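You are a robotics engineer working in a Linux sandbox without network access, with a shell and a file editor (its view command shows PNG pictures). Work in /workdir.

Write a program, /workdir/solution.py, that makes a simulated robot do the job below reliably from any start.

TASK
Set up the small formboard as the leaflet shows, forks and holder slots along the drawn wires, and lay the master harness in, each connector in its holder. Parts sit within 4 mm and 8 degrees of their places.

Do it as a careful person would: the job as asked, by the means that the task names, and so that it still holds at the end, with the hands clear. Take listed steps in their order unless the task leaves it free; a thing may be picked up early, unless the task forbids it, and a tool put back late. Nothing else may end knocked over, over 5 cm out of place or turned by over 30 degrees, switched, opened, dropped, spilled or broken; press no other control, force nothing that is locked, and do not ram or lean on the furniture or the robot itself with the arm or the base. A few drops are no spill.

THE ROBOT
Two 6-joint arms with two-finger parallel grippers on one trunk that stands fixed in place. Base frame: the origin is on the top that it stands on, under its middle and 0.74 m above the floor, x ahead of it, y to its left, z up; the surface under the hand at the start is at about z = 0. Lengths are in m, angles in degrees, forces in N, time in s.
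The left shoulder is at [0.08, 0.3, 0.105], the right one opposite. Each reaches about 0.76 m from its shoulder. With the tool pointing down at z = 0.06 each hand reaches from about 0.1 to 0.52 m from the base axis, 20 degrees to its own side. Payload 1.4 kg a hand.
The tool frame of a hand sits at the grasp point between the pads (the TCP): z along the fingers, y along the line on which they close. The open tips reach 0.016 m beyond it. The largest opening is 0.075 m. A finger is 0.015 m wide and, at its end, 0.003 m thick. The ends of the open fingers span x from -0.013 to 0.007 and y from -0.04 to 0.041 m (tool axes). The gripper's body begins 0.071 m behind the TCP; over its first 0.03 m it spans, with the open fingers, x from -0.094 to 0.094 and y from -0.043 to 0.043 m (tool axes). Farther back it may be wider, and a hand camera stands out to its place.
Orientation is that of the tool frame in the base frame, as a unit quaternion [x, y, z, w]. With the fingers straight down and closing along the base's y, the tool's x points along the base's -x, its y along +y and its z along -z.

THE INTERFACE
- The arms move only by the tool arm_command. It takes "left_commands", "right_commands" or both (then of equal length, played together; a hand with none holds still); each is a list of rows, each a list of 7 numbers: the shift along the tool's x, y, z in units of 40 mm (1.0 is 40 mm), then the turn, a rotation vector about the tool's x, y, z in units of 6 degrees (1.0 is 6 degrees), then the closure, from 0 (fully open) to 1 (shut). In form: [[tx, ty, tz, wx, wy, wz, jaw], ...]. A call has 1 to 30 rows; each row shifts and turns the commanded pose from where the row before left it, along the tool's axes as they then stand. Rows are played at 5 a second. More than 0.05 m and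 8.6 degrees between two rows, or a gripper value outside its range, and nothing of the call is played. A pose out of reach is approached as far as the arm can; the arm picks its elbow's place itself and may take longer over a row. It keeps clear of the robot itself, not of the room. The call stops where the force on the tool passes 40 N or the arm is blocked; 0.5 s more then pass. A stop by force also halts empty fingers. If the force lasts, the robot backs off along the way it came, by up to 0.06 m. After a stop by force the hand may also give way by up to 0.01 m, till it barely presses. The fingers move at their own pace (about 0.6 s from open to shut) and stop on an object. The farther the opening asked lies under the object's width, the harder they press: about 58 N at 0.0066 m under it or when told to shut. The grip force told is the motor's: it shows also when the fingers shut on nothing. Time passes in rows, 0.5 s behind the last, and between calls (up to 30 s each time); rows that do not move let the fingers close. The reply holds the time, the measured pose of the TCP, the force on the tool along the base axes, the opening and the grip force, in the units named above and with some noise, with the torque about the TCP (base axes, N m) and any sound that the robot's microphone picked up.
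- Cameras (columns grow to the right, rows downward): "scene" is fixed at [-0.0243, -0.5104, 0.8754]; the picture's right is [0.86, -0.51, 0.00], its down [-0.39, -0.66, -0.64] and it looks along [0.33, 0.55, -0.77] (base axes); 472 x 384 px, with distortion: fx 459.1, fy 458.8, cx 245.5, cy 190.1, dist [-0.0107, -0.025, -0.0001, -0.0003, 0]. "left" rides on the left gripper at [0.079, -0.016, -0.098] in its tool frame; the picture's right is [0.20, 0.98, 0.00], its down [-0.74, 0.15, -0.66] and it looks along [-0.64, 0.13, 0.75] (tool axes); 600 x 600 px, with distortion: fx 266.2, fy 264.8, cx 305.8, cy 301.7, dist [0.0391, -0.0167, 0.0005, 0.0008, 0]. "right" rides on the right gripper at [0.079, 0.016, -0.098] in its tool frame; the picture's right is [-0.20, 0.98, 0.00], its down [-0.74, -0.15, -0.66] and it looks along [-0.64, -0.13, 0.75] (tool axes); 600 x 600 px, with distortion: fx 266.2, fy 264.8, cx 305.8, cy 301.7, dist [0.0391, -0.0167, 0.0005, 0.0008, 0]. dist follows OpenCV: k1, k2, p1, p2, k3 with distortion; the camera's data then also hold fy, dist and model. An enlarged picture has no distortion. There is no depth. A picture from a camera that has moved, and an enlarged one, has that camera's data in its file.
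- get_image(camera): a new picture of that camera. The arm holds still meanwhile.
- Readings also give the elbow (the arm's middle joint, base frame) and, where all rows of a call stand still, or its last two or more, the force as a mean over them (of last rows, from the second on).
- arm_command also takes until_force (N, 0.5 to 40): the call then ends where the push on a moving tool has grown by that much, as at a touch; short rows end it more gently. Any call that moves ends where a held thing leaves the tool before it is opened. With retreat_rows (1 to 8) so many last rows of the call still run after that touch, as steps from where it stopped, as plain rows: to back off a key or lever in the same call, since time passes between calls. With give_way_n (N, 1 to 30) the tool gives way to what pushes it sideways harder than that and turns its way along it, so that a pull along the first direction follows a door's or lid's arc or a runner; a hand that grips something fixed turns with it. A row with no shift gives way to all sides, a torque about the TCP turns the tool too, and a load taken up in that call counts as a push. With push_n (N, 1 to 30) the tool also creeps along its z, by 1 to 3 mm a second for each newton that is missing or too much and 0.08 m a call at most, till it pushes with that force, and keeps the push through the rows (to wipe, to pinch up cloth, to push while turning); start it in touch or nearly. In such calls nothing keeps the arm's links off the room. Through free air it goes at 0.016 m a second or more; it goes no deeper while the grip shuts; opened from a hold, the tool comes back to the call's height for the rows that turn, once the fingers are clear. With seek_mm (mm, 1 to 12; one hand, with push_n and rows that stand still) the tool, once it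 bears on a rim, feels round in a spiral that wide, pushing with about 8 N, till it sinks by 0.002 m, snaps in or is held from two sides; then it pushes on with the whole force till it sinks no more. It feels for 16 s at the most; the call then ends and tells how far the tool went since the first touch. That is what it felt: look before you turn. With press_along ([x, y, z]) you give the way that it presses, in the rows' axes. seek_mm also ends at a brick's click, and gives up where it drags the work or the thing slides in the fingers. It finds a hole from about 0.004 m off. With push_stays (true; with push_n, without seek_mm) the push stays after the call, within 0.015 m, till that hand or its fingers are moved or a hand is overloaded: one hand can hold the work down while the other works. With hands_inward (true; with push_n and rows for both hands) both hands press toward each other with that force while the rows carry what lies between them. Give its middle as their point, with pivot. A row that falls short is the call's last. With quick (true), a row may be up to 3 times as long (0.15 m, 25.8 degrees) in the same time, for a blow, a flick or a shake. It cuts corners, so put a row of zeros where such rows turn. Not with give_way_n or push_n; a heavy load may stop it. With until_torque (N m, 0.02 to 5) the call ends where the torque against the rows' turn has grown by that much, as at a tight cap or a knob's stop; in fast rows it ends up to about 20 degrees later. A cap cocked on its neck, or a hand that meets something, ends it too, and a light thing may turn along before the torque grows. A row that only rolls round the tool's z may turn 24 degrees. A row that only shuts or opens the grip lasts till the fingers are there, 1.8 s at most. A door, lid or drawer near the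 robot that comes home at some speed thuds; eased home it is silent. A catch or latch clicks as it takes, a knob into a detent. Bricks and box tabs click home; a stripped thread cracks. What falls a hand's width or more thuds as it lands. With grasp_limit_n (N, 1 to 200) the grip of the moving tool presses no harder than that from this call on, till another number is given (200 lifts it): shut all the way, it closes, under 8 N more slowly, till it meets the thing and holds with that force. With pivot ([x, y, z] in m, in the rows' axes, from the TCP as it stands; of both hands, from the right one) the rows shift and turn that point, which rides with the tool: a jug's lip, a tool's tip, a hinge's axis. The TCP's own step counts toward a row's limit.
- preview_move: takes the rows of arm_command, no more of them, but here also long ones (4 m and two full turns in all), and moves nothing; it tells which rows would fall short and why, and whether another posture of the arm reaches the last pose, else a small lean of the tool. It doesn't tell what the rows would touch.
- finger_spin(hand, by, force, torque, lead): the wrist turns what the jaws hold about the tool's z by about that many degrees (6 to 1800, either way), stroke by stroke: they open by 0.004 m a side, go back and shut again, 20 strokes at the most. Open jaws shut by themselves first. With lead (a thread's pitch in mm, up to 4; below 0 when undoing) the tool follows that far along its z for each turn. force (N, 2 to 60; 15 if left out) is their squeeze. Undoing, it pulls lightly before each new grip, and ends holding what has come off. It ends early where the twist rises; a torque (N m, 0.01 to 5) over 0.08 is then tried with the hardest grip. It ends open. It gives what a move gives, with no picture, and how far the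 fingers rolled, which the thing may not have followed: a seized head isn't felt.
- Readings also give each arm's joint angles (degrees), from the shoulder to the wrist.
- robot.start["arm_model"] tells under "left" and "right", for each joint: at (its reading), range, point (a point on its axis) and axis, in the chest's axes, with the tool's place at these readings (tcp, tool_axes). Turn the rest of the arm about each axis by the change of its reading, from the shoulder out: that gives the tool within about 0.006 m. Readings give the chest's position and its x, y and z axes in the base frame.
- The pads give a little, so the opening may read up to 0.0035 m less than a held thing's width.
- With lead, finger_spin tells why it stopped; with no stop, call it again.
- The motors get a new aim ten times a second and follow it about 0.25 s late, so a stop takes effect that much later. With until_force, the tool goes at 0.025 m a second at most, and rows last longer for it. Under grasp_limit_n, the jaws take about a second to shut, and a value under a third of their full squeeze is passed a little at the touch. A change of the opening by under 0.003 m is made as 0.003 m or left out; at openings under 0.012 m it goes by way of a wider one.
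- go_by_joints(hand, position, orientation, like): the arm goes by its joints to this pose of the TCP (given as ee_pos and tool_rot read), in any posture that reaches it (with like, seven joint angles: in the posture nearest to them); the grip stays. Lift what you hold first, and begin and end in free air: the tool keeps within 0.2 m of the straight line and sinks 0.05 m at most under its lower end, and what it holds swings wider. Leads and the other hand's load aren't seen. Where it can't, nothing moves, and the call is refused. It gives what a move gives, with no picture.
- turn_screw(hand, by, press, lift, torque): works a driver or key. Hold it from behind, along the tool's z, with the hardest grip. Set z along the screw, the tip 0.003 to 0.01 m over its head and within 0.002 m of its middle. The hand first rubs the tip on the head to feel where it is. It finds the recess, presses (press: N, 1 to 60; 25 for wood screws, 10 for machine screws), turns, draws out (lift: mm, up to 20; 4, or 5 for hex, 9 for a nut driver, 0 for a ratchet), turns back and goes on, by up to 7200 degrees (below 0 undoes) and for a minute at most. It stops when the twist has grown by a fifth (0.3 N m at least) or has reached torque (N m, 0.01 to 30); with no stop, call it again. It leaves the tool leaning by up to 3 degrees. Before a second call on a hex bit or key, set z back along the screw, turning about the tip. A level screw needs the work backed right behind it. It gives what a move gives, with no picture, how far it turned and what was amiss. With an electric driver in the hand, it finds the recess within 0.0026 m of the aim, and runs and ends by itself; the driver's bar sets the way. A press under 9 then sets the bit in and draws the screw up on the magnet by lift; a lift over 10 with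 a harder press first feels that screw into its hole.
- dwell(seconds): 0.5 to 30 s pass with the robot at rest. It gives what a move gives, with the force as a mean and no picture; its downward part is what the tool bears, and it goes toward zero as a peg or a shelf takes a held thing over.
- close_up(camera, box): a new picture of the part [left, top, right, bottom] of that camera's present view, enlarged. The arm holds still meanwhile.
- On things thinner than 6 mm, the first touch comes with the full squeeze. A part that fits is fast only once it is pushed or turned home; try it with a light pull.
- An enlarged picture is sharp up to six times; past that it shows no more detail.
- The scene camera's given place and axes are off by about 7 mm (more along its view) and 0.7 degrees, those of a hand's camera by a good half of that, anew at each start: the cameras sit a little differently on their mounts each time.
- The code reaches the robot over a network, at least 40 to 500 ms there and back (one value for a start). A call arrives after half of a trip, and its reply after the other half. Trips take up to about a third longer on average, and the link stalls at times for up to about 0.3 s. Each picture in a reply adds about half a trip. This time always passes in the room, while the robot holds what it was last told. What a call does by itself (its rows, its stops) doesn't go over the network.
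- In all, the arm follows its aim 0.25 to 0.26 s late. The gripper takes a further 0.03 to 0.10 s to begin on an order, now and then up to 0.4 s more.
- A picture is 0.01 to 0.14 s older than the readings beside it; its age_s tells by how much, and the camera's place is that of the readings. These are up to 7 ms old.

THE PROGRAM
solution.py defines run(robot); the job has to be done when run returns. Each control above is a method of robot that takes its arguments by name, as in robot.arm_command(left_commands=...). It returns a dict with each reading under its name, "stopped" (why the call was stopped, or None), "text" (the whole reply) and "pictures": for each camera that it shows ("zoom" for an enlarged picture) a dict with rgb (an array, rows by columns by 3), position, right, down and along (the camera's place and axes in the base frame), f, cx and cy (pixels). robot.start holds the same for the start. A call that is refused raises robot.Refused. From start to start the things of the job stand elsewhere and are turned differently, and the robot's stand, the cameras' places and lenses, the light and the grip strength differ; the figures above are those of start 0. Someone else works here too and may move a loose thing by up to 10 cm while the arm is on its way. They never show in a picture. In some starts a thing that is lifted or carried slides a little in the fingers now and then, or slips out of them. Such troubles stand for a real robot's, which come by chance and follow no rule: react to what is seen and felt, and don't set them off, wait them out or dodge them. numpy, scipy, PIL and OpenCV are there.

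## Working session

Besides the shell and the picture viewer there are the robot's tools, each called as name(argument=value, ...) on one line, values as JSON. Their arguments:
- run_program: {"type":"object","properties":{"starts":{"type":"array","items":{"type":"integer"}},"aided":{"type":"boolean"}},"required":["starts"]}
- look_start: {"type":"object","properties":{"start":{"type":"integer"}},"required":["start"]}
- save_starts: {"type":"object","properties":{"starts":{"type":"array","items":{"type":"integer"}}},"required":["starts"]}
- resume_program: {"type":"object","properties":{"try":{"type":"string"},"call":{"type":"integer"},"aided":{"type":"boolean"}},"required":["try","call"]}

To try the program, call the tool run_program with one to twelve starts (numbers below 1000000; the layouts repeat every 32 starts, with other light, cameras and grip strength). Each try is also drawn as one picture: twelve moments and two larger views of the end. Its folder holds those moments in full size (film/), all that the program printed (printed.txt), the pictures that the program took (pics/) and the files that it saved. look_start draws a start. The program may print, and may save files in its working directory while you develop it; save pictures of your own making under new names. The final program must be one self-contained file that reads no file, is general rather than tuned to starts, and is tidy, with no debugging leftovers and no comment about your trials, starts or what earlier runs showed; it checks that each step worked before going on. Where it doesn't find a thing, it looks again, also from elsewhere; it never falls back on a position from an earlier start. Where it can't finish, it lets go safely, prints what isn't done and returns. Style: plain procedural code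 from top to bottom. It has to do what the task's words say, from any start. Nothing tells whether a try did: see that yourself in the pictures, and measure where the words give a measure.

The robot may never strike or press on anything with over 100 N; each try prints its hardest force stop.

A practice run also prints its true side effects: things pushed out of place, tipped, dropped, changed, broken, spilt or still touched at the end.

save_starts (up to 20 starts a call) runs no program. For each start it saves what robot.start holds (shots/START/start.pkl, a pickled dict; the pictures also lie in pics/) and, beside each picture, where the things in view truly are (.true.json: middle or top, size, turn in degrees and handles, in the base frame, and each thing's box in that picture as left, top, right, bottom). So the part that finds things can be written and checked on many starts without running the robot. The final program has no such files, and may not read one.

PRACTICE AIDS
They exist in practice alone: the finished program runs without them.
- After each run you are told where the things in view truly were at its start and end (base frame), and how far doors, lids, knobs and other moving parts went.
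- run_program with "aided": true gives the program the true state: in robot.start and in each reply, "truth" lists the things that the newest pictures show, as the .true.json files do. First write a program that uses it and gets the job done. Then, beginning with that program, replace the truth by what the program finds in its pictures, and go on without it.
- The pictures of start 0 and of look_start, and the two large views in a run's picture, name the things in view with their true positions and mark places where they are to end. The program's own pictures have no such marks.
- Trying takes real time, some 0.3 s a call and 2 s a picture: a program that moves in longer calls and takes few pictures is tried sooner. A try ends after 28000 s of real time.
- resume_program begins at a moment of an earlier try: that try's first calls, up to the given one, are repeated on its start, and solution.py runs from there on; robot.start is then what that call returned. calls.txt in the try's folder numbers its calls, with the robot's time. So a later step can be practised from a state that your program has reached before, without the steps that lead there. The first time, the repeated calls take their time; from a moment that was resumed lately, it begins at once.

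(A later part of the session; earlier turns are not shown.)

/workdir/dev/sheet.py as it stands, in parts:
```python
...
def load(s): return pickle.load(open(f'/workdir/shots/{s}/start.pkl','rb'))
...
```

View /workdir/start0/pics/000_scene.png

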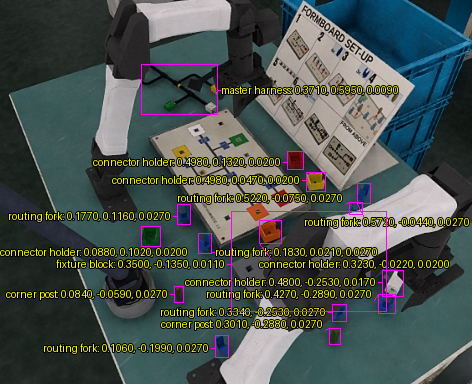

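```bash
cd /workdir; cat dev/mv.py dev/kin.py dev/board0.py dev/t4.py dev/mont.py dev/sheet.py; cat solution.py; ls dev/v runs/*/pics | head -150
```

```text
S={}
LOG=[]
def init(robot):
    S['robot']=robot; S['r']=robot.start
    S['cmd']={s:read_pose(robot.start,s) for s in SIGN}; S['jaw']={s:0.0 for s in SIGN}
def send(side,rows,**k):
    for i in range(0,len(rows),30):
        r=S['robot'].arm_command(**{side+'_commands':rows[i:i+30]},**k); S['r']=r
        if r['stopped']: print('STOP',r['stopped']); break
    return r
def goj(side,T,hold=1):
    q0=ik(side,S['cmd'][side]); q1=ik(side,T)
    assert ok(q1,0),(q1 if q1 is None else np.degrees(q1))
    n=1
    while True:
        Ts=[S['cmd'][side]]+[fk(side,q0+(q1-q0)*t) for t in np.arange(1,n+1)/n]
        rows=rows_between(Ts,S['jaw'][side])
        a=np.array(rows)
        if np.linalg.norm(a[:,:3],axis=1).max()<0.9 and np.linalg.norm(a[:,3:6],axis=1).max()<1.3: break
        n+=1
    rows+=[[0,0,0,0,0,0,S['jaw'][side]]]*hold
    r=send(side,rows); S['cmd'][side]=T
    return r
def snap(side,box=None,tag=''):
    r=S['robot'].get_image(camera=side) if box is None else S['robot'].close_up(camera=side,box=[int(b) for b in box])
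    p=r['pictures'][side if box is None else 'zoom']
    LOG.append(dict(side=side,pic=p,tag=tag,r={k:v for k,v in S['r'].items() if k!='pictures'},cmd=dict(S['cmd']),truth=r.get('truth')))
    return p
def save(): pickle.dump(LOG,open('log.pkl','wb'))
CAM={'left':np.array([0.079,-0.016,-0.098]),'right':np.array([0.079,0.016,-0.098])}
def cam_in_tool(side):
    r=S['robot'].start; p=r['pictures'][side]
    return inv(read_pose(r,side))@pose(np.column_stack([p['right'],p['down'],p['along']]),p['position'])
def look(side,P,yaw,tilt,dist,zoomsize=0.09,off=(0.0,0,0),st=0,tag='',wide=True):
    # aim ray through pixel row ~170
    C=cam_in_tool(side); R=tool((0,0,0),yaw,tilt,st)[:3,:3]
    ray=C[:3,:3]@np.array([0,-0.5,1.0]); ray/=np.linalg.norm(ray)
    T=pose(R,np.array(P)-R@(C[:3,3]+ray*dist))
    if not ok(ik(side,T)) or T[2,3]<0.085: print('skip',P,yaw,tilt,T[:3,3].round(3)); return
    goj(side,T,2)
    if wide: snap(side,None,tag)
    h=266*zoomsize/dist/2
    snap(side,[306-h,169-h,306+h,169+h],tag)
import numpy as np, cv2, pickle, time, os
from scipy.spatial.transform import Rotation as Rot
SIGN={'left':-1.0,'right':1.0}
BASE={'left':np.array([0.06,0.3,0.105]),'right':np.array([0.06,-0.3,0.105])}
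L0,L1,L2,L3,LZ,LX=0.02,0.264,0.2523,0.0741,0.166,0.0439
BEND=np.radians(13.76)
def Rx(a): c,s=np.cos(a),np.sin(a); return np.array([[1,0,0],[0,c,-s],[0,s,c]])
def Ry(a): c,s=np.cos(a),np.sin(a); return np.array([[c,0,s],[0,1,0],[-s,0,c]])
def Rz(a): c,s=np.cos(a),np.sin(a); return np.array([[c,-s,0],[s,c,0],[0,0,1]])
def pose(R=np.eye(3),p=(0,0,0)):
    T=np.eye(4); T[:3,:3]=R; T[:3,3]=p; return T
def inv(T): return pose(T[:3,:3].T,-T[:3,:3].T@T[:3,3])
def joints_of(side,a):
    s=SIGN[side]; return np.radians([s*a[0],a[1],a[3],a[4],s*(a[5]-90),s*a[6]])
def fk(side,q):
    R=Rz(q[0]); p=BASE[side]+R@[L0,0,0]
    p=p+R@Ry(q[1])@[0,0,L1]
    p=p+R@Ry(q[1]+q[2]-BEND)@[0,0,L2]
    R=R@Ry(q[1]+q[2]+q[3]); p=p+R@[0,0,L3]
    R=R@Rx(q[4])@Rz(q[5])
    return pose(R,p+R@[LX,0,LZ])
def ik(side,T):
    R=T[:3,:3]; w=T[:3,3]-R@[LX,0,LZ]-BASE[side]
    q0=np.arctan2(w[1],w[0]); M=Rz(-q0)@R
    q4=np.arcsin(np.clip(-M[1,2],-1,1)); pitch=np.arctan2(M[0,2],M[2,2])%(2*np.pi); q5=np.arctan2(M[1,0],M[1,1])
    r=np.hypot(w[0],w[1])-L0-L3*np.sin(pitch); h=w[2]-L3*np.cos(pitch)
    c=(r*r+h*h-L1*L1-L2*L2)/(2*L1*L2)
    if abs(c)>1: return None
    e=np.arccos(c); q1=np.arctan2(r,h)-np.arctan2(L2*np.sin(e),L1+L2*np.cos(e))
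    return np.array([q0,q1,e+BEND,pitch-q1-e-BEND,q4,q5])
LO=np.radians([-148,-88,2,-88,-88,-118]); HI=np.radians([148,118,175,88,88,118])
def ok(q,m=2): return q is not None and np.all(q>LO+np.radians(m)) and np.all(q<HI-np.radians(m))
def read_pose(r,side): return pose(Rot.from_quat(r[side+'_tool_rot']).as_matrix(),r[side+'_ee_pos'])
def rows_between(Ts,jaw):
    rows=[]
    for A,B in zip(Ts[:-1],Ts[1:]):
        D=inv(A)@B
        rows.append([*(D[:3,3]/0.04),*(np.degrees(Rot.from_matrix(D[:3,:3]).as_rotvec())/6),jaw])
    return [[float(x) for x in r] for r in rows]
def tool(p,yaw=0,tilt=0,side_tilt=0):
    # yaw: direction the camera looks; tilt>0: fingers point outward along yaw
    return pose(Rz(np.radians(yaw))@Ry(np.radians(180-tilt))@Rx(np.radians(side_tilt)),p)
def dpose(A,B):
    D=inv(A)@B
    return np.round((B[:3,3]-A[:3,3])*1000,1), np.round(A[:3,:3]@np.degrees(Rot.from_matrix(D[:3,:3]).as_rotvec()),2)
from vis0 import *
HOLD={'white':(-160,0,0),'orange':(160,0,180),'green':(-70,80,-90),'red':(155,70,180),'yellow':(-105,-70,0)}
FORK=[(-115,0,0),(-35,0,0),(30,0,0),(112,0,0),(-70,38,90),(108,70,0),(-55,-70,0)]
POST=[(74,56),(-14,-56)]
def board_edges(step=2.5,hw=21.3,hh=19.3,fw=9,fh=14,tw=3.5,bw=2.75,rx=195,ry=115):
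    P=[];N=[];G=[]
    def seg(a,b,n,g):
        a,b=np.array(a,float),np.array(b,float); L=np.linalg.norm(b-a); k=max(1,int(L/step))
        for t in (np.arange(k)+.5)/k: P.append(a+(b-a)*t); N.append(n); G.append(g)
    def rect(c,w,h,yaw,g,gap):
        R=Rz(np.radians(yaw))[:2,:2]; c=np.array(c,float)
        for s in (1,-1):
            seg(c+R@[-w+1,s*h],c+R@[w-1,s*h],R@[0,s],g+'h')
            seg(c+R@[s*w,gap],c+R@[s*w,h-1],R@[s,0],g+'w'); seg(c+R@[s*w,-gap],c+R@[s*w,-h+1],R@[s,0],g+'w')
    for k,(x,y,a) in HOLD.items(): rect((x,y),hw,hh,a,k,5)
    for i,(x,y,a) in enumerate(FORK): rect((x,y),fw,fh,a,f'f{i}',5)
    for s in (1,-1):
        for a,b in [(-137,-126),(-104,-75),(-65,-46),(-24,-5),(5,19),(41,55),(65,101),(123,137)]: seg((a,s*tw),(b,s*tw),(0,s),'trunk')
        for x,a,b in [(-70,6,27),(-70,49,57),(0,-6,-46),(60,6,46)]: seg((x+s*bw,a),(x+s*bw,b),(s,0),f'v{x}')
        for y,a,b in [(70,82,97),(70,119,132),(-70,-22,-44),(-70,-66,-82)]: seg((a,y+s*bw),(b,y+s*bw),(0,s),f'h{y}')
        for a in range(-185,190,10): seg((a,s*ry),(a+1,s*ry),(0,-s),'rimy')
        for a in range(-105,110,10): seg((s*rx,a),(s*rx,a+1),(-s,0),'rimx')
    P=np.column_stack([np.array(P)/1000,np.zeros(len(P))]); N=np.column_stack([np.array(N,float),np.zeros(len(N))])
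    return P,N,np.array(G)
def expm(v): return pose(Rot.from_rotvec(v[3:]).as_matrix(),v[:3])
def search(p,T,P,N,L,gray):
    uv=proj(p,T,P); t=proj(p,T,P+np.cross([0,0,1],N)*1e-4)-uv; t/=np.linalg.norm(t,axis=1)[:,None]
    n=np.column_stack([t[:,1],-t[:,0]]); n*=np.sign(np.sum(n*(proj(p,T,P+N*1e-4)-uv),1))[:,None]
    s=np.arange(-L-1,L+1.01,0.5); g=(uv[:,None]+n[:,None]*s[None,:,None]).astype(np.float32)
    prof=cv2.remap(gray,g[...,0],g[...,1],cv2.INTER_LINEAR,borderValue=np.nan)
    d=(prof[:,2:]-prof[:,:-2]); d=np.nan_to_num(d,nan=-1)
    k=np.clip(np.argmax(d*(1-0.4*(s[1:-1]/L)**2),1),1,d.shape[1]-2); i=np.arange(len(P))
    a,b,c=d[i,k-1],d[i,k],d[i,k+1]; off=s[1:-1][k]+0.5*np.clip(0.5*(a-c)/np.minimum(a-2*b+c,-1e-6),-1,1)
    z=(P@T[2,:3]+T[2,3])
    X=P@T[:3,:3].T+T[:3,3]
    good=(b>12)&(z>0.03)&np.isfinite(prof).all(1)&(np.hypot(X[:,0],X[:,1])<1.7*z)
    return uv+n*off[:,None],n,good
def fit_board(p,T,Ls=(25,18,12,8,5,3,2,2),mask=None,E=None):
    P,N,G=E or board_edges(); gray=cv2.GaussianBlur(p['rgb'].astype(np.float32).mean(2),(0,0),0.7)
    if mask is not None: gray[mask]=np.nan
    for L in Ls:
        m,n,good=search(p,T,P,N,L,gray)
        for it in range(5):
            f=lambda T:np.sum((proj(p,T,P[good])-m[good])*n[good],1)
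            r=f(T); J=np.column_stack([(f(expm(np.eye(6)[j]*1e-5)@T)-r)/1e-5 for j in range(6)])
            w=1/(1+(r/(0.15*L))**2)
            T=expm(-np.linalg.solve(J.T@(J*w[:,None])+np.eye(6)*1,J.T@(w*r)))@T
    return T,r,good,m
from board0 import *
from scipy.optimize import least_squares
out=[o for o in pickle.load(open('cal.pkl','rb')) if o['ok'] and o['tag']!='calz']
def grav(q):
    # horizontal lever arms of tool mass about joints 2..5
    a1,a2,a3=q[1],q[1]+q[2]-BEND,q[1]+q[2]+q[3]
    t5=np.cos(a3)*0  
    l_tool=np.sin(a3)*(0.074+0.06*np.cos(q[4]))
    t4=0.9*l_tool
    t3=t4+(0.9+0.5+0.4)*L2*np.sin(a2)
    t2=t3+(0.9+0.5+0.8+0.7)*L1*np.sin(a1)
    t5=0.9*0.06*np.sin(q[4])*(-np.cos(a3))*-1
    return np.array([0,t2,t3,t4,t5,0])*9.81
for run in ('007_start10','007_start42','007_start74'):
    O=[o for o in out if o['run']==run]
    for o in O:
        s=o['side']; o['Tr']=read_pose(o['read'],s); o['q']=ik(s,o['Tr']); o['C']=inv(o['Tr'])@campose(o['pic']); o['e']=ik(s,o['cmd'])-o['q']
    C={s:[o for o in O if o['side']==s][0]['C'] for s in SIGN}
    for mode in ('off','grav','back','scale','tilt'):
        def res(x,raw=False):
            B=pose(Rz(-np.pi/2+x[2]),[0.34+x[0],x[1],0.021+x[3]]); R=[]
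            for o in O:
                s=o['side']; y=x[4:40] if s=='left' else x[40:76]
                dq=y[:6].copy()
                if mode!='off': dq+=y[12:18]*grav(o['q'])
                if mode in('back','scale','tilt'): dq+=y[18:24]*np.tanh(o['e']/0.002)
                if mode in('scale','tilt'): dq+=y[24:30]*(o['q']-np.radians([0,30,80,60,0,0]))
                T=fk(s,o['q']+dq)@C[s]@expm(y[6:12])
                if mode=='tilt': T=pose(p=BASE[s])@expm(y[30:36])@pose(p=-BASE[s])@T
                D=inv(T)@B@inv(o['T'])
                D=pose(p=[0,0,-0.15])@D@pose(p=[0,0,0.15])
                R.append(np.r_[D[:3,3]*1000,np.degrees(Rot.from_matrix(D[:3,:3]).as_rotvec())*3])
            if raw: return np.array(R)
            return np.r_[np.ravel(R),x/0.03*0.3]
        x=least_squares(res,np.zeros(76),loss='soft_l1').x; R=res(x,True)
        print(run,mode,'rms',np.round(R.std(0)/[1,1,1,3,3,3],2),'max',abs(R[:,:3]).max().round(1),'board',np.round(x[:4]*[1000,1000,57.3,1000],1))
        if mode in('back','tilt'):
          for y in (x[4:40],x[40:76]): print('   off',np.degrees(y[:6]).round(2),'cam',(y[6:9]*1000).round(1),np.degrees(y[9:12]).round(2),'g',np.degrees(y[13:17]).round(2),'bl',np.degrees(y[18:24]).round(2),'sc',y[24:30].round(3) if mode=='tilt' else '',np.r_[y[30:33]*1000,np.degrees(y[33:36])].round(1) if mode=='tilt' else '')
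import sys,cv2,numpy as np
def mont(ims,out,cols=4,size=480,labels=None):
    t=[]
    for i,im in enumerate(ims):
        h,w=im.shape[:2]; k=size/max(h,w)
        c=np.zeros((size,size,3),np.uint8); r=cv2.resize(im,(int(w*k),int(h*k)),interpolation=cv2.INTER_AREA if k<1 else cv2.INTER_CUBIC); c[:r.shape[0],:r.shape[1]]=r
        cv2.putText(c,str(labels[i] if labels else i),(4,18),0,0.55,(0,255,255),2); t.append(c)
    while len(t)%cols: t.append(np.zeros_like(t[0]))
    cv2.imwrite(out,np.vstack([np.hstack(t[i:i+cols]) for i in range(0,len(t),cols)]))
if __name__=='__main__':
    out,cols,size=sys.argv[1],int(sys.argv[2]),int(sys.argv[3]); fs=sys.argv[4:]
    mont([cv2.imread(f) for f in fs],out,cols,size,[f.split('/')[-1][:-4] for f in fs])
import pickle, numpy as np, cv2,sys
def load(s): return pickle.load(open(f'/workdir/shots/{s}/start.pkl','rb'))
if __name__=='__main__':
    ims=[]
    for s in range(20):
        d=load(s); p=d['pictures']['scene']
        print(s,p['rgb'].shape,p['position'],p['along'],p['f'], d['pictures']['left']['rgb'].shape, d['pictures']['left']['f'], d['left_ee_pos'], d['right_ee_pos'])
        im=cv2.resize(p['rgb'],(472,384)).copy(); cv2.putText(im,str(s),(5,25),0,0.9,(255,255,0),2); ims.append(im)
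    for k in range(0,20,12):
        t=ims[k:k+12]
        while len(t)%4: t.append(np.zeros_like(t[0]))
        g=np.vstack([np.hstack(t[i:i+4]) for i in range(0,len(t),4)])
        cv2.imwrite(f'dev/v/scenes{k}.png',g[...,::-1])
import numpy as np, cv2, pickle, time, os
from scipy.spatial.transform import Rotation as Rot
SIGN={'left':-1.0,'right':1.0}
BASE={'left':np.array([0.06,0.3,0.105]),'right':np.array([0.06,-0.3,0.105])}
L0,L1,L2,L3,LZ,LX=0.02,0.264,0.2523,0.0741,0.166,0.0439
BEND=np.radians(13.76)
def Rx(a): c,s=np.cos(a),np.sin(a); return np.array([[1,0,0],[0,c,-s],[0,s,c]])
def Ry(a): c,s=np.cos(a),np.sin(a); return np.array([[c,0,s],[0,1,0],[-s,0,c]])
def Rz(a): c,s=np.cos(a),np.sin(a); return np.array([[c,-s,0],[s,c,0],[0,0,1]])
def pose(R=np.eye(3),p=(0,0,0)):
    T=np.eye(4); T[:3,:3]=R; T[:3,3]=p; return T
def inv(T): return pose(T[:3,:3].T,-T[:3,:3].T@T[:3,3])
def joints_of(side,a):
    s=SIGN[side]; return np.radians([s*a[0],a[1],a[3],a[4],s*(a[5]-90),s*a[6]])
def fk(side,q):
    R=Rz(q[0]); p=BASE[side]+R@[L0,0,0]
    p=p+R@Ry(q[1])@[0,0,L1]
    p=p+R@Ry(q[1]+q[2]-BEND)@[0,0,L2]
    R=R@Ry(q[1]+q[2]+q[3]); p=p+R@[0,0,L3]
    R=R@Rx(q[4])@Rz(q[5])
    return pose(R,p+R@[LX,0,LZ])
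def ik(side,T):
    R=T[:3,:3]; w=T[:3,3]-R@[LX,0,LZ]-BASE[side]
    q0=np.arctan2(w[1],w[0]); M=Rz(-q0)@R
    q4=np.arcsin(np.clip(-M[1,2],-1,1)); pitch=np.arctan2(M[0,2],M[2,2])%(2*np.pi); q5=np.arctan2(M[1,0],M[1,1])
    r=np.hypot(w[0],w[1])-L0-L3*np.sin(pitch); h=w[2]-L3*np.cos(pitch)
    c=(r*r+h*h-L1*L1-L2*L2)/(2*L1*L2)
    if abs(c)>1: return None
    e=np.arccos(c); q1=np.arctan2(r,h)-np.arctan2(L2*np.sin(e),L1+L2*np.cos(e))
    return np.array([q0,q1,e+BEND,pitch-q1-e-BEND,q4,q5])
LO=np.radians([-148,-88,2,-88,-88,-118]); HI=np.radians([148,118,175,88,88,118])
def ok(q,m=2): return q is not None and np.all(q>LO+np.radians(m)) and np.all(q<HI-np.radians(m))
def read_pose(r,side): return pose(Rot.from_quat(r[side+'_tool_rot']).as_matrix(),r[side+'_ee_pos'])
def rows_between(Ts,jaw):
    rows=[]
    for A,B in zip(Ts[:-1],Ts[1:]):
        D=inv(A)@B
        rows.append([*(D[:3,3]/0.04),*(np.degrees(Rot.from_matrix(D[:3,:3]).as_rotvec())/6),jaw])
    return [[float(x) for x in r] for r in rows]
def tool(p,yaw=0,tilt=0,side_tilt=0):
    # yaw: direction the camera looks; tilt>0: fingers point outward along yaw
    return pose(Rz(np.radians(yaw))@Ry(np.radians(180-tilt))@Rx(np.radians(side_tilt)),p)
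def dpose(A,B):
    D=inv(A)@B
    return np.round((B[:3,3]-A[:3,3])*1000,1), np.round(A[:3,:3]@np.degrees(Rot.from_matrix(D[:3,:3]).as_rotvec()),2)
S={}
LOG=[]
def init(robot):
    S['robot']=robot; S['r']=robot.start
    S['cmd']={s:read_pose(robot.start,s) for s in SIGN}; S['jaw']={s:0.0 for s in SIGN}
def send(side,rows,**k):
    for i in range(0,len(rows),30):
        r=S['robot'].arm_command(**{side+'_commands':rows[i:i+30]},**k); S['r']=r
        if r['stopped']: print('STOP',r['stopped']); break
    return r
def goj(side,T,hold=1):
    q0=ik(side,S['cmd'][side]); q1=ik(side,T)
    assert ok(q1,0),(q1 if q1 is None else np.degrees(q1))
    n=1
    while True:
        Ts=[S['cmd'][side]]+[fk(side,q0+(q1-q0)*t) for t in np.arange(1,n+1)/n]
        rows=rows_between(Ts,S['jaw'][side])
        a=np.array(rows)
        if np.linalg.norm(a[:,:3],axis=1).max()<0.9 and np.linalg.norm(a[:,3:6],axis=1).max()<1.3: break
        n+=1
    rows+=[[0,0,0,0,0,0,S['jaw'][side]]]*hold
    r=send(side,rows); S['cmd'][side]=T
    return r
def snap(side,box=None,tag=''):
    r=S['robot'].get_image(camera=side) if box is None else S['robot'].close_up(camera=side,box=[int(b) for b in box])
    p=r['pictures'][side if box is None else 'zoom']
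    LOG.append(dict(side=side,pic=p,tag=tag,r={k:v for k,v in S['r'].items() if k!='pictures'},cmd=dict(S['cmd']),truth=r.get('truth')))
    return p
def save(): pickle.dump(LOG,open('log.pkl','wb'))
CAM={'left':np.array([0.079,-0.016,-0.098]),'right':np.array([0.079,0.016,-0.098])}
def cam_in_tool(side):
    r=S['robot'].start; p=r['pictures'][side]
    return inv(read_pose(r,side))@pose(np.column_stack([p['right'],p['down'],p['along']]),p['position'])
def look(side,P,yaw,tilt,dist,zoomsize=0.09,off=(0.0,0,0),st=0,tag='',wide=True):
    # aim ray through pixel row ~170
    C=cam_in_tool(side); R=tool((0,0,0),yaw,tilt,st)[:3,:3]
    ray=C[:3,:3]@np.array([0,-0.5,1.0]); ray/=np.linalg.norm(ray)
    T=pose(R,np.array(P)-R@(C[:3,3]+ray*dist))
    if not ok(ik(side,T)) or T[2,3]<0.085: print('skip',P,yaw,tilt,T[:3,3].round(3)); return
    goj(side,T,2)
    if wide: snap(side,None,tag)
    h=266*zoomsize/dist/2
    snap(side,[306-h,169-h,306+h,169+h],tag)
def run(robot):
    init(robot); rng=np.random.default_rng(1)
    p=robot.start['pictures']['scene']
    for side in ('right','left'):
        s=SIGN[side]; n=0
        goj(side,tool((0.3,-s*0.2,0.15),0,0))
        while n<26:
            T=tool((rng.uniform(0.25,0.42),-s*rng.uniform(-0.1,0.13),rng.uniform(0.09,0.16)),rng.uniform(-70,150)*s,rng.uniform(-20,45),rng.uniform(-25,25))
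            q=ik(side,T)
            if not ok(q,4): continue
            C=T@cam_in_tool(side)
            if C[2,3]<0.13 or C[0,3]>0.47 or (T@[-0.06,0,-0.15,1])[0]>0.5: continue
            ray=C[:3,:3]@[0,-0.4,1]; hit=C[:3,3]-ray*C[2,3]/ray[2]
            if abs(hit[0]-0.34)>0.07 or abs(hit[1])>0.14: continue
            q0=ik(side,S['cmd'][side])
            if min(fk(side,q0+(q-q0)*t)[2,3] for t in np.linspace(0,1,20))<0.085 or max(fk(side,q0+(q-q0)*t)[0,3] for t in np.linspace(0,1,20))>0.46: continue
            goj(side,T,2); snap(side,None,'cal'); n+=1
            if n%5==0: snap(side,[150,20,450,320],'calz')
            if n%6==0:
                for d in ([0.01,0,0],[0,0.01,0],[0,0,0.01]):
                    goj(side,pose(p=d)@T if ok(ik(side,pose(p=d)@T)) else T,2); goj(side,T,2); snap(side,None,'rep')
        if side=='right':
            P=np.array([0.42,-0.2,0.2]); v=p['position']-P; v/=np.linalg.norm(v)
            z=np.array([1,0.3,0.]); z-=v*(z@v); z/=np.linalg.norm(z)
            for jaw,R in [(0,np.column_stack([-v,np.cross(z,-v),z])),(0,np.column_stack([np.cross(v,z),v,z])),(1,np.column_stack([-v,np.cross(z,-v),z])),(1,np.column_stack([np.cross(-v,z),-v,z]))]:
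                T=pose(R,P); S['jaw'][side]=jaw
                if not ok(ik(side,T)): print('skip',ik(side,T)); continue
                goj(side,T,4)
                for c,h in ((-0.03,33),(-0.1,70)):
                    d=(T@[-0.02,0,c,1])[:3]-p['position']; zz=d@p['along']
                    u,w=p['cx']+p['f']*d@p['right']/zz,p['cy']+p['f']*d@p['down']/zz
                    r=robot.close_up(camera='scene',box=[int(u-h),int(w-h),int(u+h),int(w+h)])
                    LOG.append(dict(side='scene',pic=r['pictures']['zoom'],tag='grip',r=S['r'],cmd=dict(S['cmd'])))
            S['jaw'][side]=0
        goj(side,tool((0.3,-s*0.35,0.15),0,0))
    save()
dev/v:
leaf.png
m.png
scatter.png
scenes0.png
scenes12.png

runs/002_start1/pics:
000_left.json
000_left.png
000_right.json
000_right.png
000_scene.json
000_scene.png

runs/004_start10/pics:
000_left.json
000_left.png
000_right.json
000_right.png
000_scene.json
000_scene.png
001_zoom.json
001_zoom.png
002_zoom.json
002_zoom.png
003_zoom.json
003_zoom.png
004_zoom.json
004_zoom.png
005_zoom.json
005_zoom.png
006_zoom.json
006_zoom.png
007_zoom.json
007_zoom.png
008_zoom.json
008_zoom.png
009_left.json
009_left.png

runs/005_start12/pics:
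000_left.json
000_left.png
000_right.json
000_right.png
000_scene.json
000_scene.png
001_left.json
001_left.png
007_left.json
007_left.png
009_left.json
009_left.png
011_left.json
011_left.png
014_left.json
014_left.png
017_left.json
017_left.png
020_left.json
020_left.png
022_left.json
022_left.png
025_left.json
025_left.png
027_left.json
027_left.png
029_left.json
029_left.png
050_zoom.json
050_zoom.png
053_zoom.json
053_zoom.png
055_zoom.json
055_zoom.png
057_zoom.json
057_zoom.png

runs/006_start12/pics:
000_left.json
000_left.png
000_right.json
000_right.png
000_scene.json
000_scene.png
002_left.json
002_left.png
003_zoom.json
003_zoom.png
006_left.json
006_left.png
007_zoom.json
007_zoom.png
009_left.json
009_left.png
010_zoom.json
010_zoom.png
013_left.json
013_left.png
014_zoom.json
014_zoom.png
016_left.json
016_left.png
017_zoom.json
017_zoom.png
020_left.json
020_left.png
021_zoom.json
021_zoom.png
023_left.json
023_left.png
024_zoom.json
024_zoom.png
028_left.json
028_left.png
029_zoom.json
029_zoom.png
032_left.json
032_left.png
033_zoom.json
033_zoom.png
035_left.json
035_left.png
036_zoom.json
036_zoom.png
040_right.json
040_right.png
041_zoom.json
041_zoom.png
043_right.json
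043_right.png
044_zoom.json
044_zoom.png
047_right.json
047_right.png
048_zoom.json
048_zoom.png
052_right.json
052_right.png
053_zoom.json
053_zoom.png
055_right.json
055_right.png
056_zoom.json
056_zoom.png
059_right.json
059_right.png
060_zoom.json
060_zoom.png
```

```bash
cd /workdir; python3 dev/mont.py dev/v/m.png 4 450 runs/006_start12/pics/*zoom.png; python3 - <<'E'
import pickle
L=pickle.load(open('runs/006_start12/log.pkl','rb'))
for i,l in enumerate(L): print(i,l['side'],l['tag'],round(l['pic']['f']))
L=pickle.load(open('runs/005_start12/log.pkl','rb'))
for i,l in enumerate(L): print(i,l['side'],l['tag'],round(l['pic']['f']))
E
cat shots/12/pics/000_scene.true.json | head -c 1500
```

```text
0 left holder 266
1 left holder 1272
2 left holder 266
3 left holder 1272
4 left holder 266
5 left holder 1272
6 left holder 266
7 left holder 1272
8 left holder 266
9 left holder 1272
10 left holder 266
11 left holder 1348
12 left fork 266
13 left fork 1348
14 left harness 266
15 left harness 1154
16 left harness 266
17 left harness 1154
18 left harness 266
19 left harness 1154
20 right post 266
21 right post 1272
22 right post 266
23 right post 1272
24 right post 266
25 right post 1272
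26 right holder 266
27 right holder 1272
28 right holder 266
29 right holder 1272
30 right holder 266
31 right holder 1272
32 scene grip 1810
33 scene grip 1808
0 left  266
1 left  266
2 left  266
3 left  266
4 left  266
5 left  266
6 left  266
7 left  266
8 left  266
9 left  266
10 left  266
11 left  535
12 left  535
13 left  535
14 left  535
{"time_s": 0.0, "things": [{"name": "routing fork", "centre": [0.489, 0.039, 0.027], "size": [0.014, 0.023, 0.054], "yaw": -179.0, "tilt": 0, "foot_top_z": [0.0, 0.054], "box": [287, 124, 296, 136]}, {"name": "routing fork", "centre": [0.306, -0.28, 0.027], "size": [0.014, 0.023, 0.054], "yaw": -101.0, "tilt": 0, "foot_top_z": [0.0, 0.054], "box": [401, 160, 411, 172]}, {"name": "routing fork", "centre": [0.421, -0.019, 0.027], "size": [0.014, 0.023, 0.054], "yaw": 46.0, "tilt": 0, "foot_top_z": [0.0, 0.054], "box": [309, 140, 318, 152]}, {"name": "routing fork", "centre": [0.544, -0.145, 0.027], "size": [0.014, 0.023, 0.054], "yaw": -21.0, "tilt": 0, "foot_top_z": [0.0, 0.054], "box": [339, 100, 349, 111]}, {"name": "routing fork", "centre": [0.35, -0.296, 0.027], "size": [0.014, 0.023, 0.054], "yaw": 148.0, "tilt": 0, "foot_top_z": [0.0, 0.054], "box": [401, 147, 413, 157]}, {"name": "routing fork", "centre": [0.139, -0.261, 0.027], "size": [0.014, 0.023, 0.054], "yaw": 138.0, "tilt": 0, "foot_top_z": [0.0, 0.054], "box": [410, 214, 422, 224]}, {"name": "routing fork", "centre": [0.568, -0.212, 0.027], "size": [0.014, 0.023, 0.054], "yaw": 60.0, "tilt": 0, "foot_top_z": [0.0, 0.054], "box": [358, 88, 367, 101]}, {"name": "corner post", "centre": [0.643, -0.091, 0.027], "size": [0.015, 0.015, 0.053], "yaw": 44.0, "tilt": 0, "foot_top_z": [0.0, 0.053], "box": [317, 76, 323, 87]}, {"name": "corner post", "centre": [0.247, -0.316, 0.027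], "size": [0.015, 0.015, 0.053], "yaw": -
```

View /workdir/dev/v/m.png

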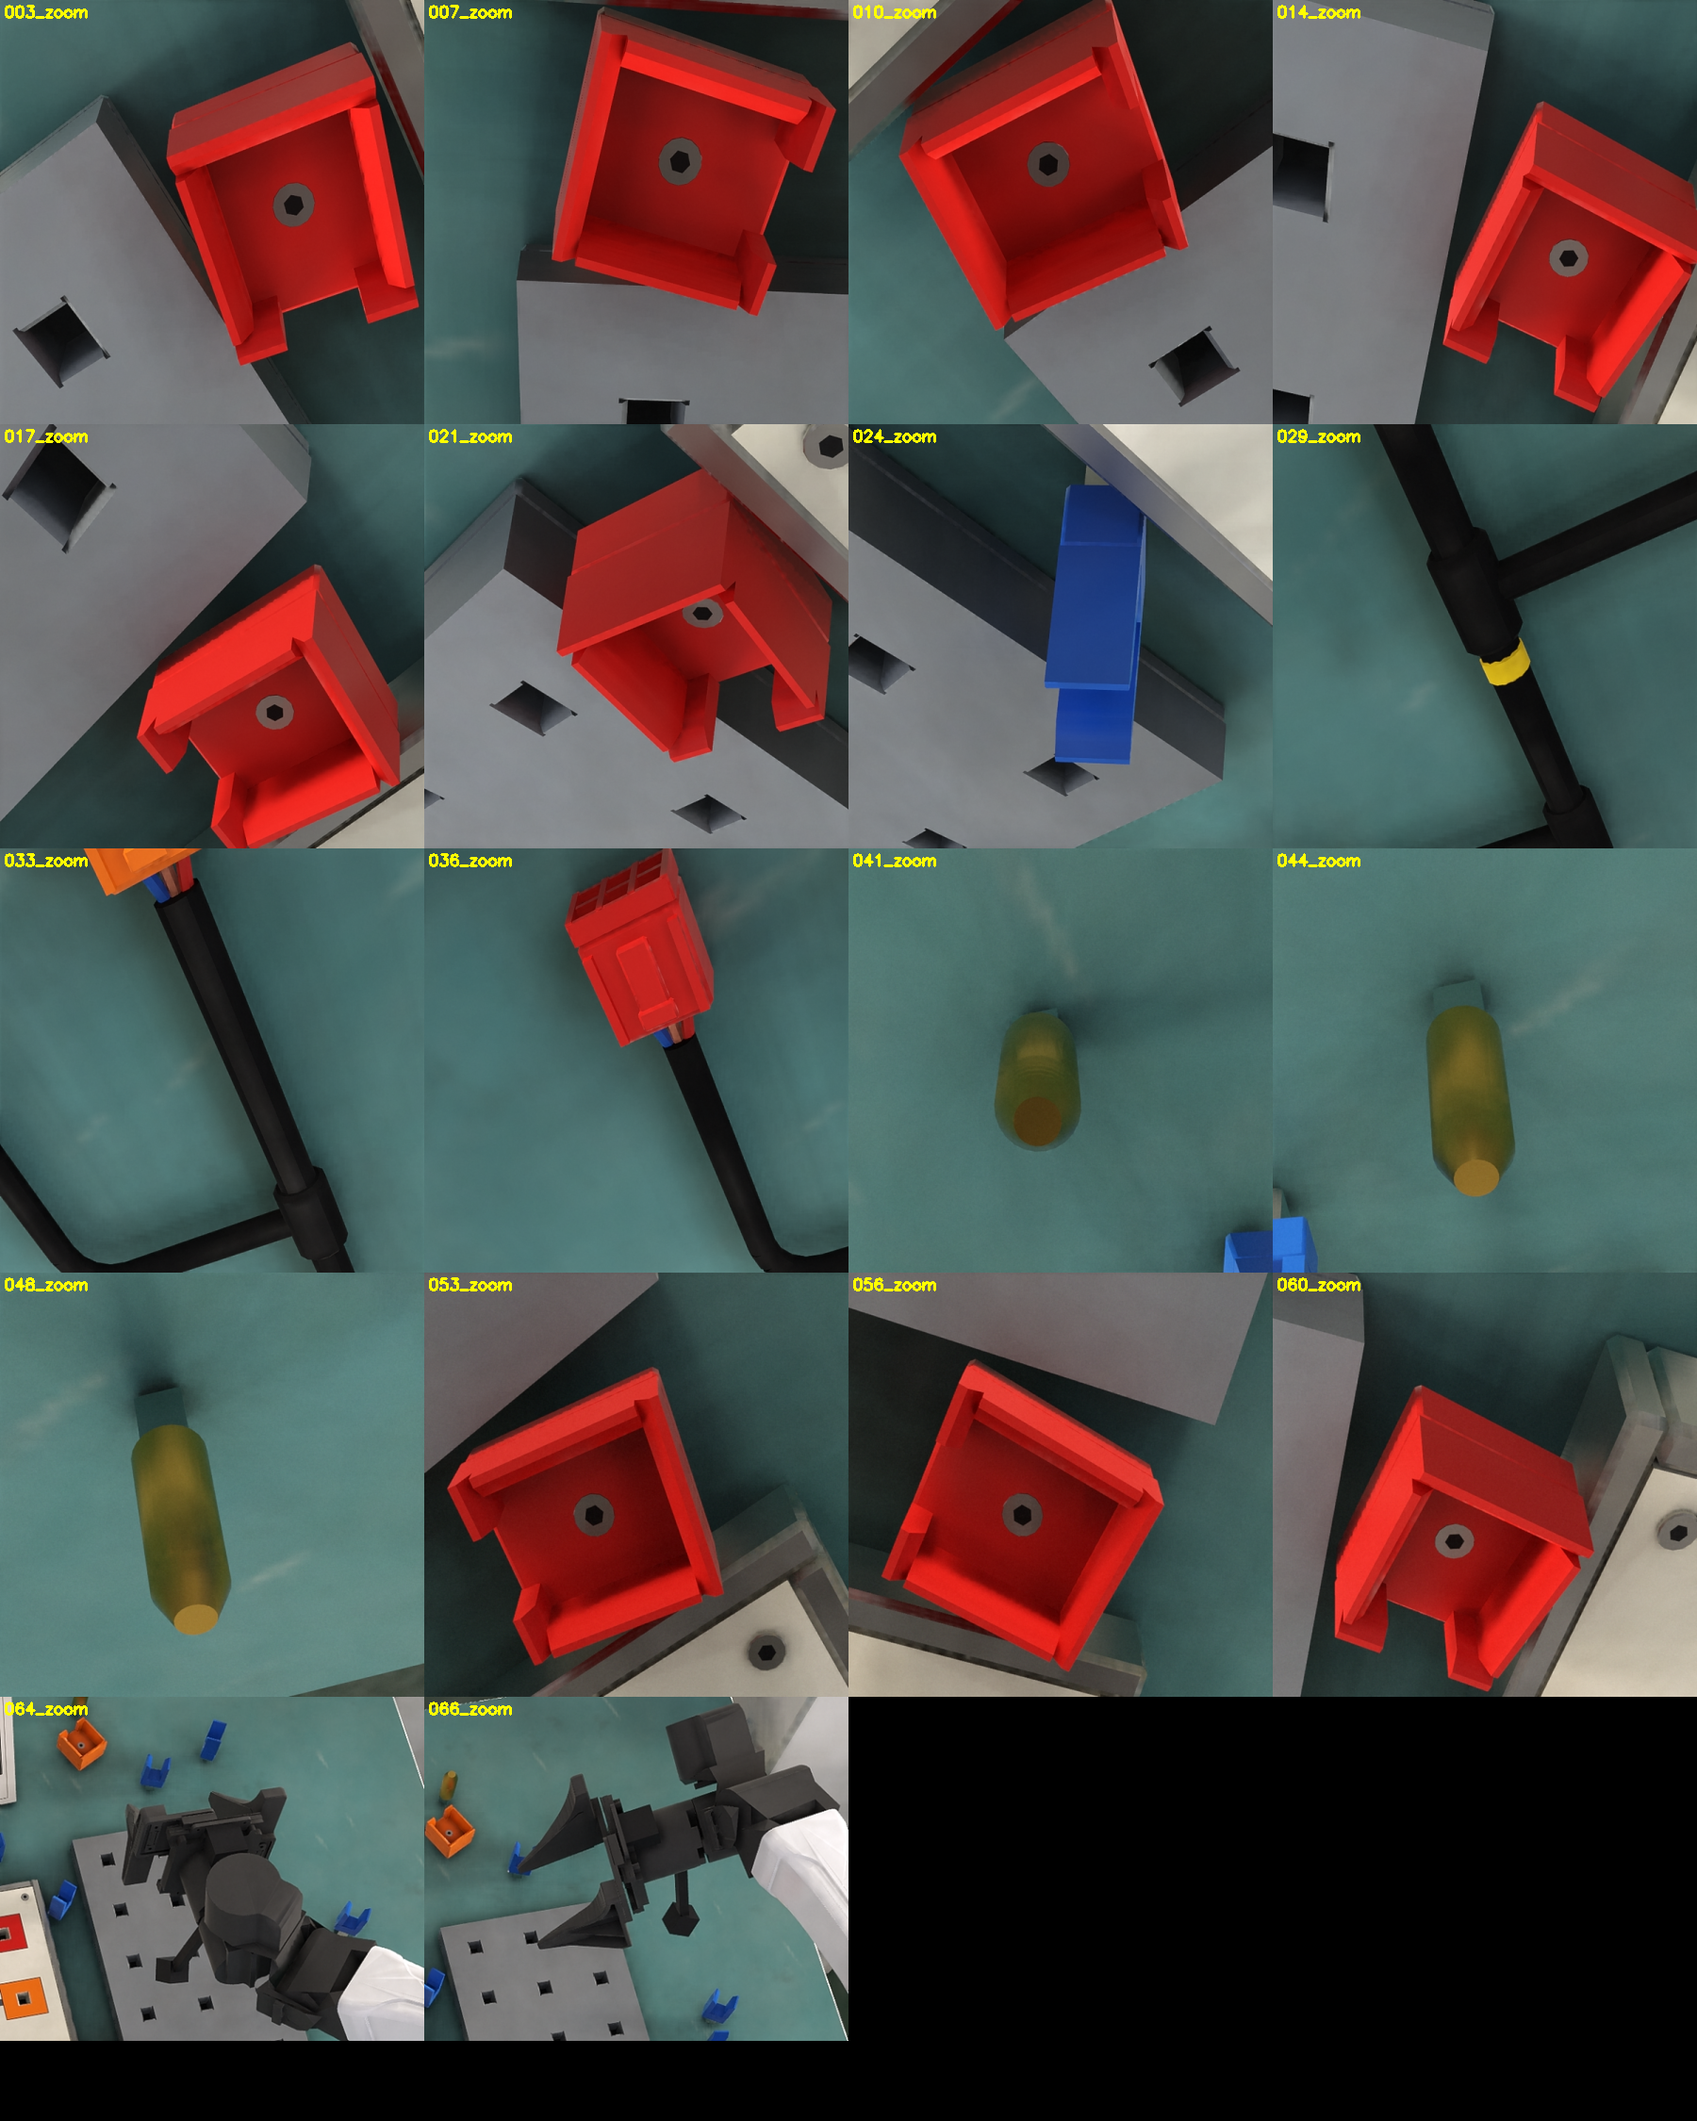

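```bash
cd /workdir; python3 dev/mont.py dev/v/m.png 6 300 $(for i in 0 1 2 3 4 5 6 7 8 9 11 13 14 18 19 23 24 26; do cp shots/$i/pics/000_left.png /tmp/L$i.png; echo /tmp/L$i.png; done); python3 - <<'E'
import json,glob
for s in range(32):
    d={}
    for f in glob.glob(f'/workdir/shots/{s}/pics/*.true.json'):
        for t in json.load(open(f))['things']: d[(t['name'],tuple(t['centre']))]=t
    print(s,[(t['name'][:7],t['centre'],t['yaw']) for t in d.values() if t['name'] not in('routing fork','corner post','connector holder')], [(t['name'][-6:],t['tilt']) for t in d.values() if t['tilt']>3])
E
```

```text
0 [('master ', [0.371, 0.595, 0.009], 104.0), ('fixture', [0.35, -0.135, 0.011], -90.0)] [('holder', 90)]
1 [('master ', [0.408, 0.589, 0.009], 89.0), ('fixture', [0.35, -0.135, 0.011], -90.0)] []
2 [('master ', [0.265, 0.556, 0.009], 22.0), ('fixture', [0.35, -0.135, 0.011], -90.0)] [('holder', 43)]
3 [('master ', [0.39, 0.613, 0.009], 76.0), ('fixture', [0.35, -0.135, 0.011], -90.0), ('leaflet', [0.629, 0.2, 0.133], -90.0)] []
4 [('master ', [0.362, 0.624, 0.009], -31.0), ('fixture', [0.35, -0.135, 0.011], -90.0)] [('g fork', 90), ('g fork', 90)]
5 [('master ', [0.262, 0.622, 0.009], -121.0), ('fixture', [0.35, -0.135, 0.011], -90.0)] [('g fork', 69), ('holder', 43), ('holder', 43)]
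6 [('master ', [0.319, 0.586, 0.009], -66.0), ('fixture', [0.35, -0.135, 0.011], -90.0)] [('g fork', 68), ('g fork', 90), ('holder', 26), ('holder', 90)]
7 [('master ', [0.352, 0.566, 0.009], 112.0), ('fixture', [0.35, -0.185, 0.011], -90.0)] []
8 [('master ', [0.433, 0.582, 0.009], -2.0), ('fixture', [0.35, -0.135, 0.011], -90.0)] []
9 [('master ', [0.378, 0.63, 0.009], 6.0), ('fixture', [0.35, -0.135, 0.011], -90.0)] [('holder', 90)]
10 [('master ', [0.349, 0.368, 0.009], -48.0), ('fixture', [0.35, -0.335, 0.011], -90.0)] []
11 [('master ', [0.189, 0.576, 0.009], 29.0), ('fixture', [0.35, -0.135, 0.011], -90.0), ('leaflet', [0.629, 0.23, 0.133], -90.0)] [('g fork', 62), ('r post', 90), ('holder', 43)]
12 [('master ', [0.316, 0.616, 0.009], -93.0), ('fixture', [0.35, -0.135, 0.011], -90.0)] []
13 [('master ', [0.41, 0.627, 0.009], 104.0), ('fixture', [0.35, -0.135, 0.011], -90.0), ('leaflet', [0.636, 0.192, 0.133], -92.0)] [('holder', 47)]
14 [('master ', [0.304, 0.518, 0.009], -140.0), ('fixture', [0.35, -0.235, 0.011], -90.0), ('leaflet', [0.633, 0.12, 0.133], -89.0)] [('g fork', 90), ('g fork', 90), ('holder', 90)]
15 [('master ', [0.307, 0.569, 0.009], -162.0), ('fixture', [0.35, -0.135, 0.011], -90.0), ('leaflet', [0.629, 0.2, 0.133], -90.0)] [('holder', 90)]
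16 [('master ', [0.352, 0.548, 0.009], -66.0), ('fixture', [0.35, -0.185, 0.011], -90.0), ('leaflet', [0.635, 0.238, 0.133], -90.0)] [('g fork', 90), ('holder', 43)]
17 [('master ', [0.278, 0.576, 0.009], -13.0), ('fixture', [0.35, -0.135, 0.011], -90.0), ('leaflet', [0.623, 0.178, 0.133], -84.0)] [('holder', 43), ('holder', 43)]
18 [('master ', [0.355, 0.455, 0.009], -164.0), ('leaflet', [0.629, 0.05, 0.133], -90.0), ('fixture', [0.35, -0.285, 0.011], -90.0)] [('g fork', 90), ('holder', 43)]
19 [('master ', [0.376, 0.632, 0.009], 142.0), ('fixture', [0.35, -0.135, 0.011], -90.0), ('leaflet', [0.629, 0.2, 0.133], -90.0)] [('g fork', 90), ('g fork', 90), ('g fork', 90)]
20 [('master ', [0.383, 0.62, 0.009], 136.0), ('fixture', [0.35, -0.135, 0.011], -90.0)] [('g fork', 35)]
21 [('master ', [0.42, 0.536, 0.009], 4.0), ('fixture', [0.35, -0.135, 0.011], -90.0), ('leaflet', [0.629, 0.126, 0.133], -90.0)] [('holder', 90), ('holder', 43)]
22 [('master ', [0.382, 0.486, 0.009], -23.0), ('fixture', [0.35, -0.235, 0.011], -90.0), ('leaflet', [0.631, 0.096, 0.133], -88.0)] [('g fork', 90), ('holder', 90)]
23 [('master ', [0.201, 0.548, 0.009], -10.0), ('fixture', [0.3, -0.135, 0.011], -90.0), ('leaflet', [0.59, 0.168, 0.133], -90.0)] [('holder', 47)]
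24 [('master ', [0.446, 0.592, 0.009], -18.0), ('fixture', [0.35, -0.135, 0.011], -90.0)] [('g fork', 54), ('holder', 23), ('holder', 90), ('holder', 35)]
25 [('master ', [0.305, 0.585, 0.009], 163.0), ('fixture', [0.35, -0.135, 0.011], -90.0), ('leaflet', [0.624, 0.291, 0.133], -89.0)] []
26 [('master ', [0.418, 0.55, 0.009], 13.0), ('fixture', [0.35, -0.185, 0.011], -90.0)] [('g fork', 90), ('holder', 90), ('holder', 43), ('holder', 43)]
27 [('master ', [0.344, 0.62, 0.009], -59.0), ('fixture', [0.35, -0.135, 0.011], -90.0)] [('g fork', 90)]
28 [('master ', [0.303, 0.611, 0.009], 47.0), ('fixture', [0.35, -0.135, 0.011], -90.0)] [('holder', 90), ('holder', 43)]
29 [('master ', [0.339, 0.597, 0.009], 117.0), ('fixture', [0.35, -0.135, 0.011], -90.0), ('leaflet', [0.636, 0.227, 0.133], -92.0)] [('g fork', 90), ('g fork', 90)]
30 [('master ', [0.35, 0.626, 0.009], -173.0), ('fixture', [0.35, -0.135, 0.011], -90.0)] [('g fork', 90), ('holder', 90), ('holder', 43)]
31 [('master ', [0.384, 0.49, 0.009], 98.0), ('fixture', [0.35, -0.235, 0.011], -90.0), ('leaflet', [0.645, 0.079, 0.133], -89.0)] []
```

View /workdir/dev/v/m.png

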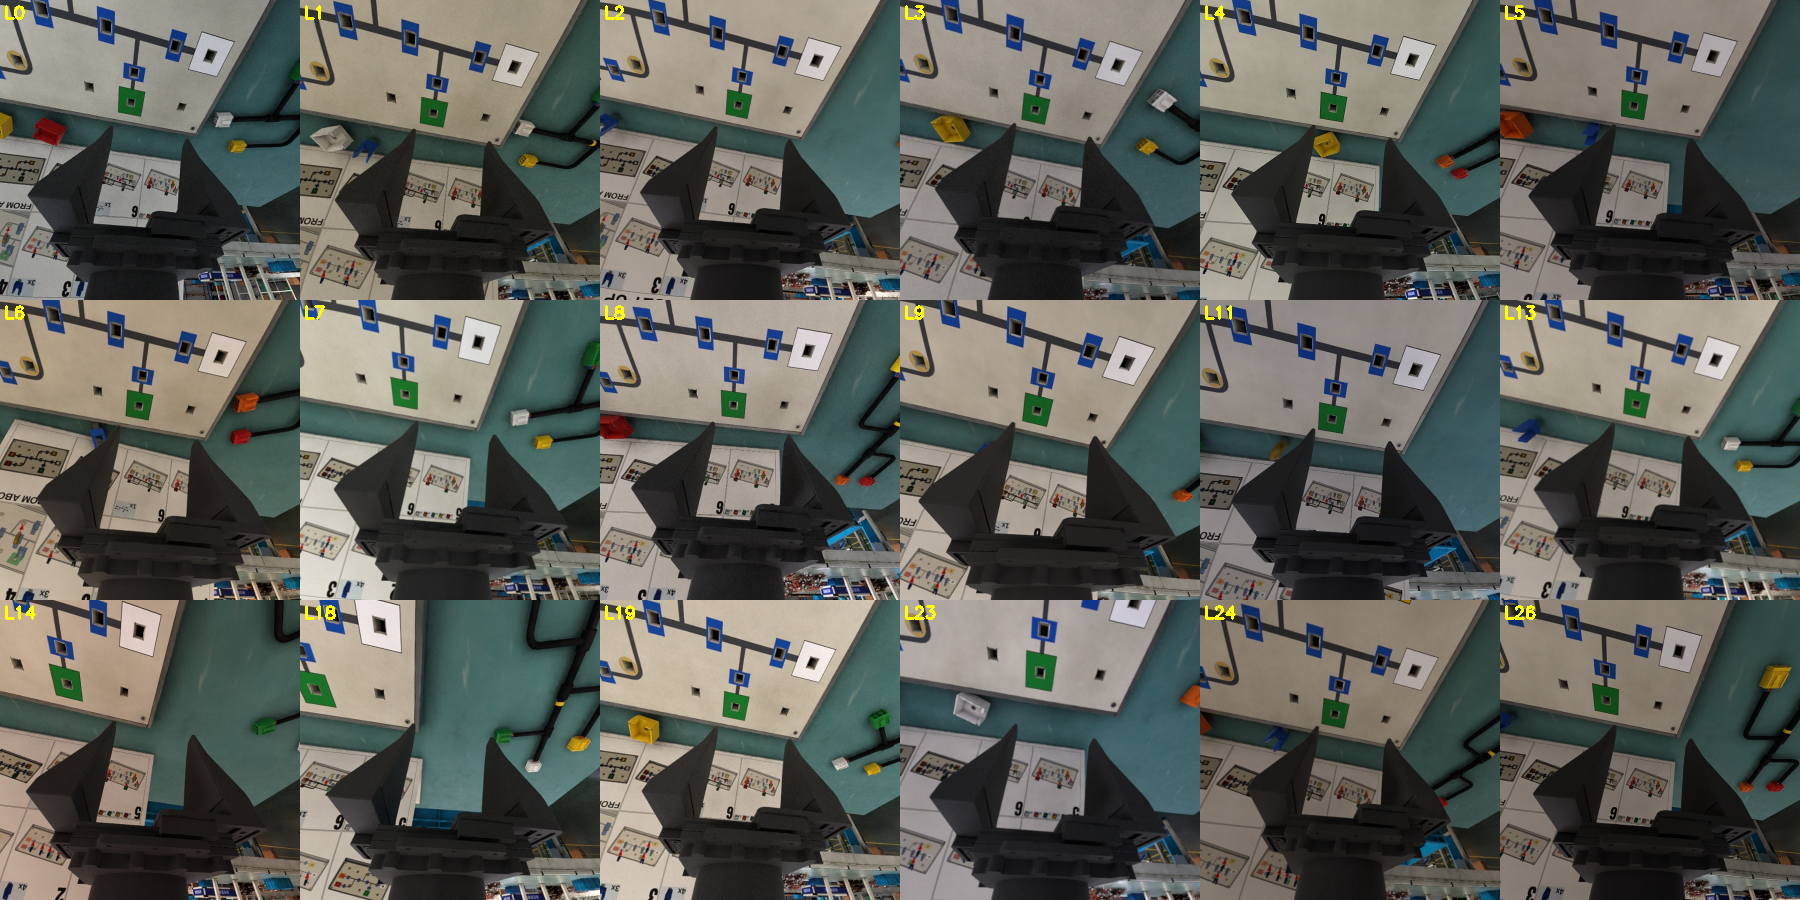

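```bash
cd /workdir; ls runs/007_start42/pics/*.png | wc -l; python3 dev/mont.py dev/v/m.png 4 450 $(ls runs/007_start42/pics/*right.png | sed -n '1p;3p;6p;9p') $(ls runs/005_start12/pics/*left.png | sed -n '2p;4p;6p;8p')
```

```text
95
```

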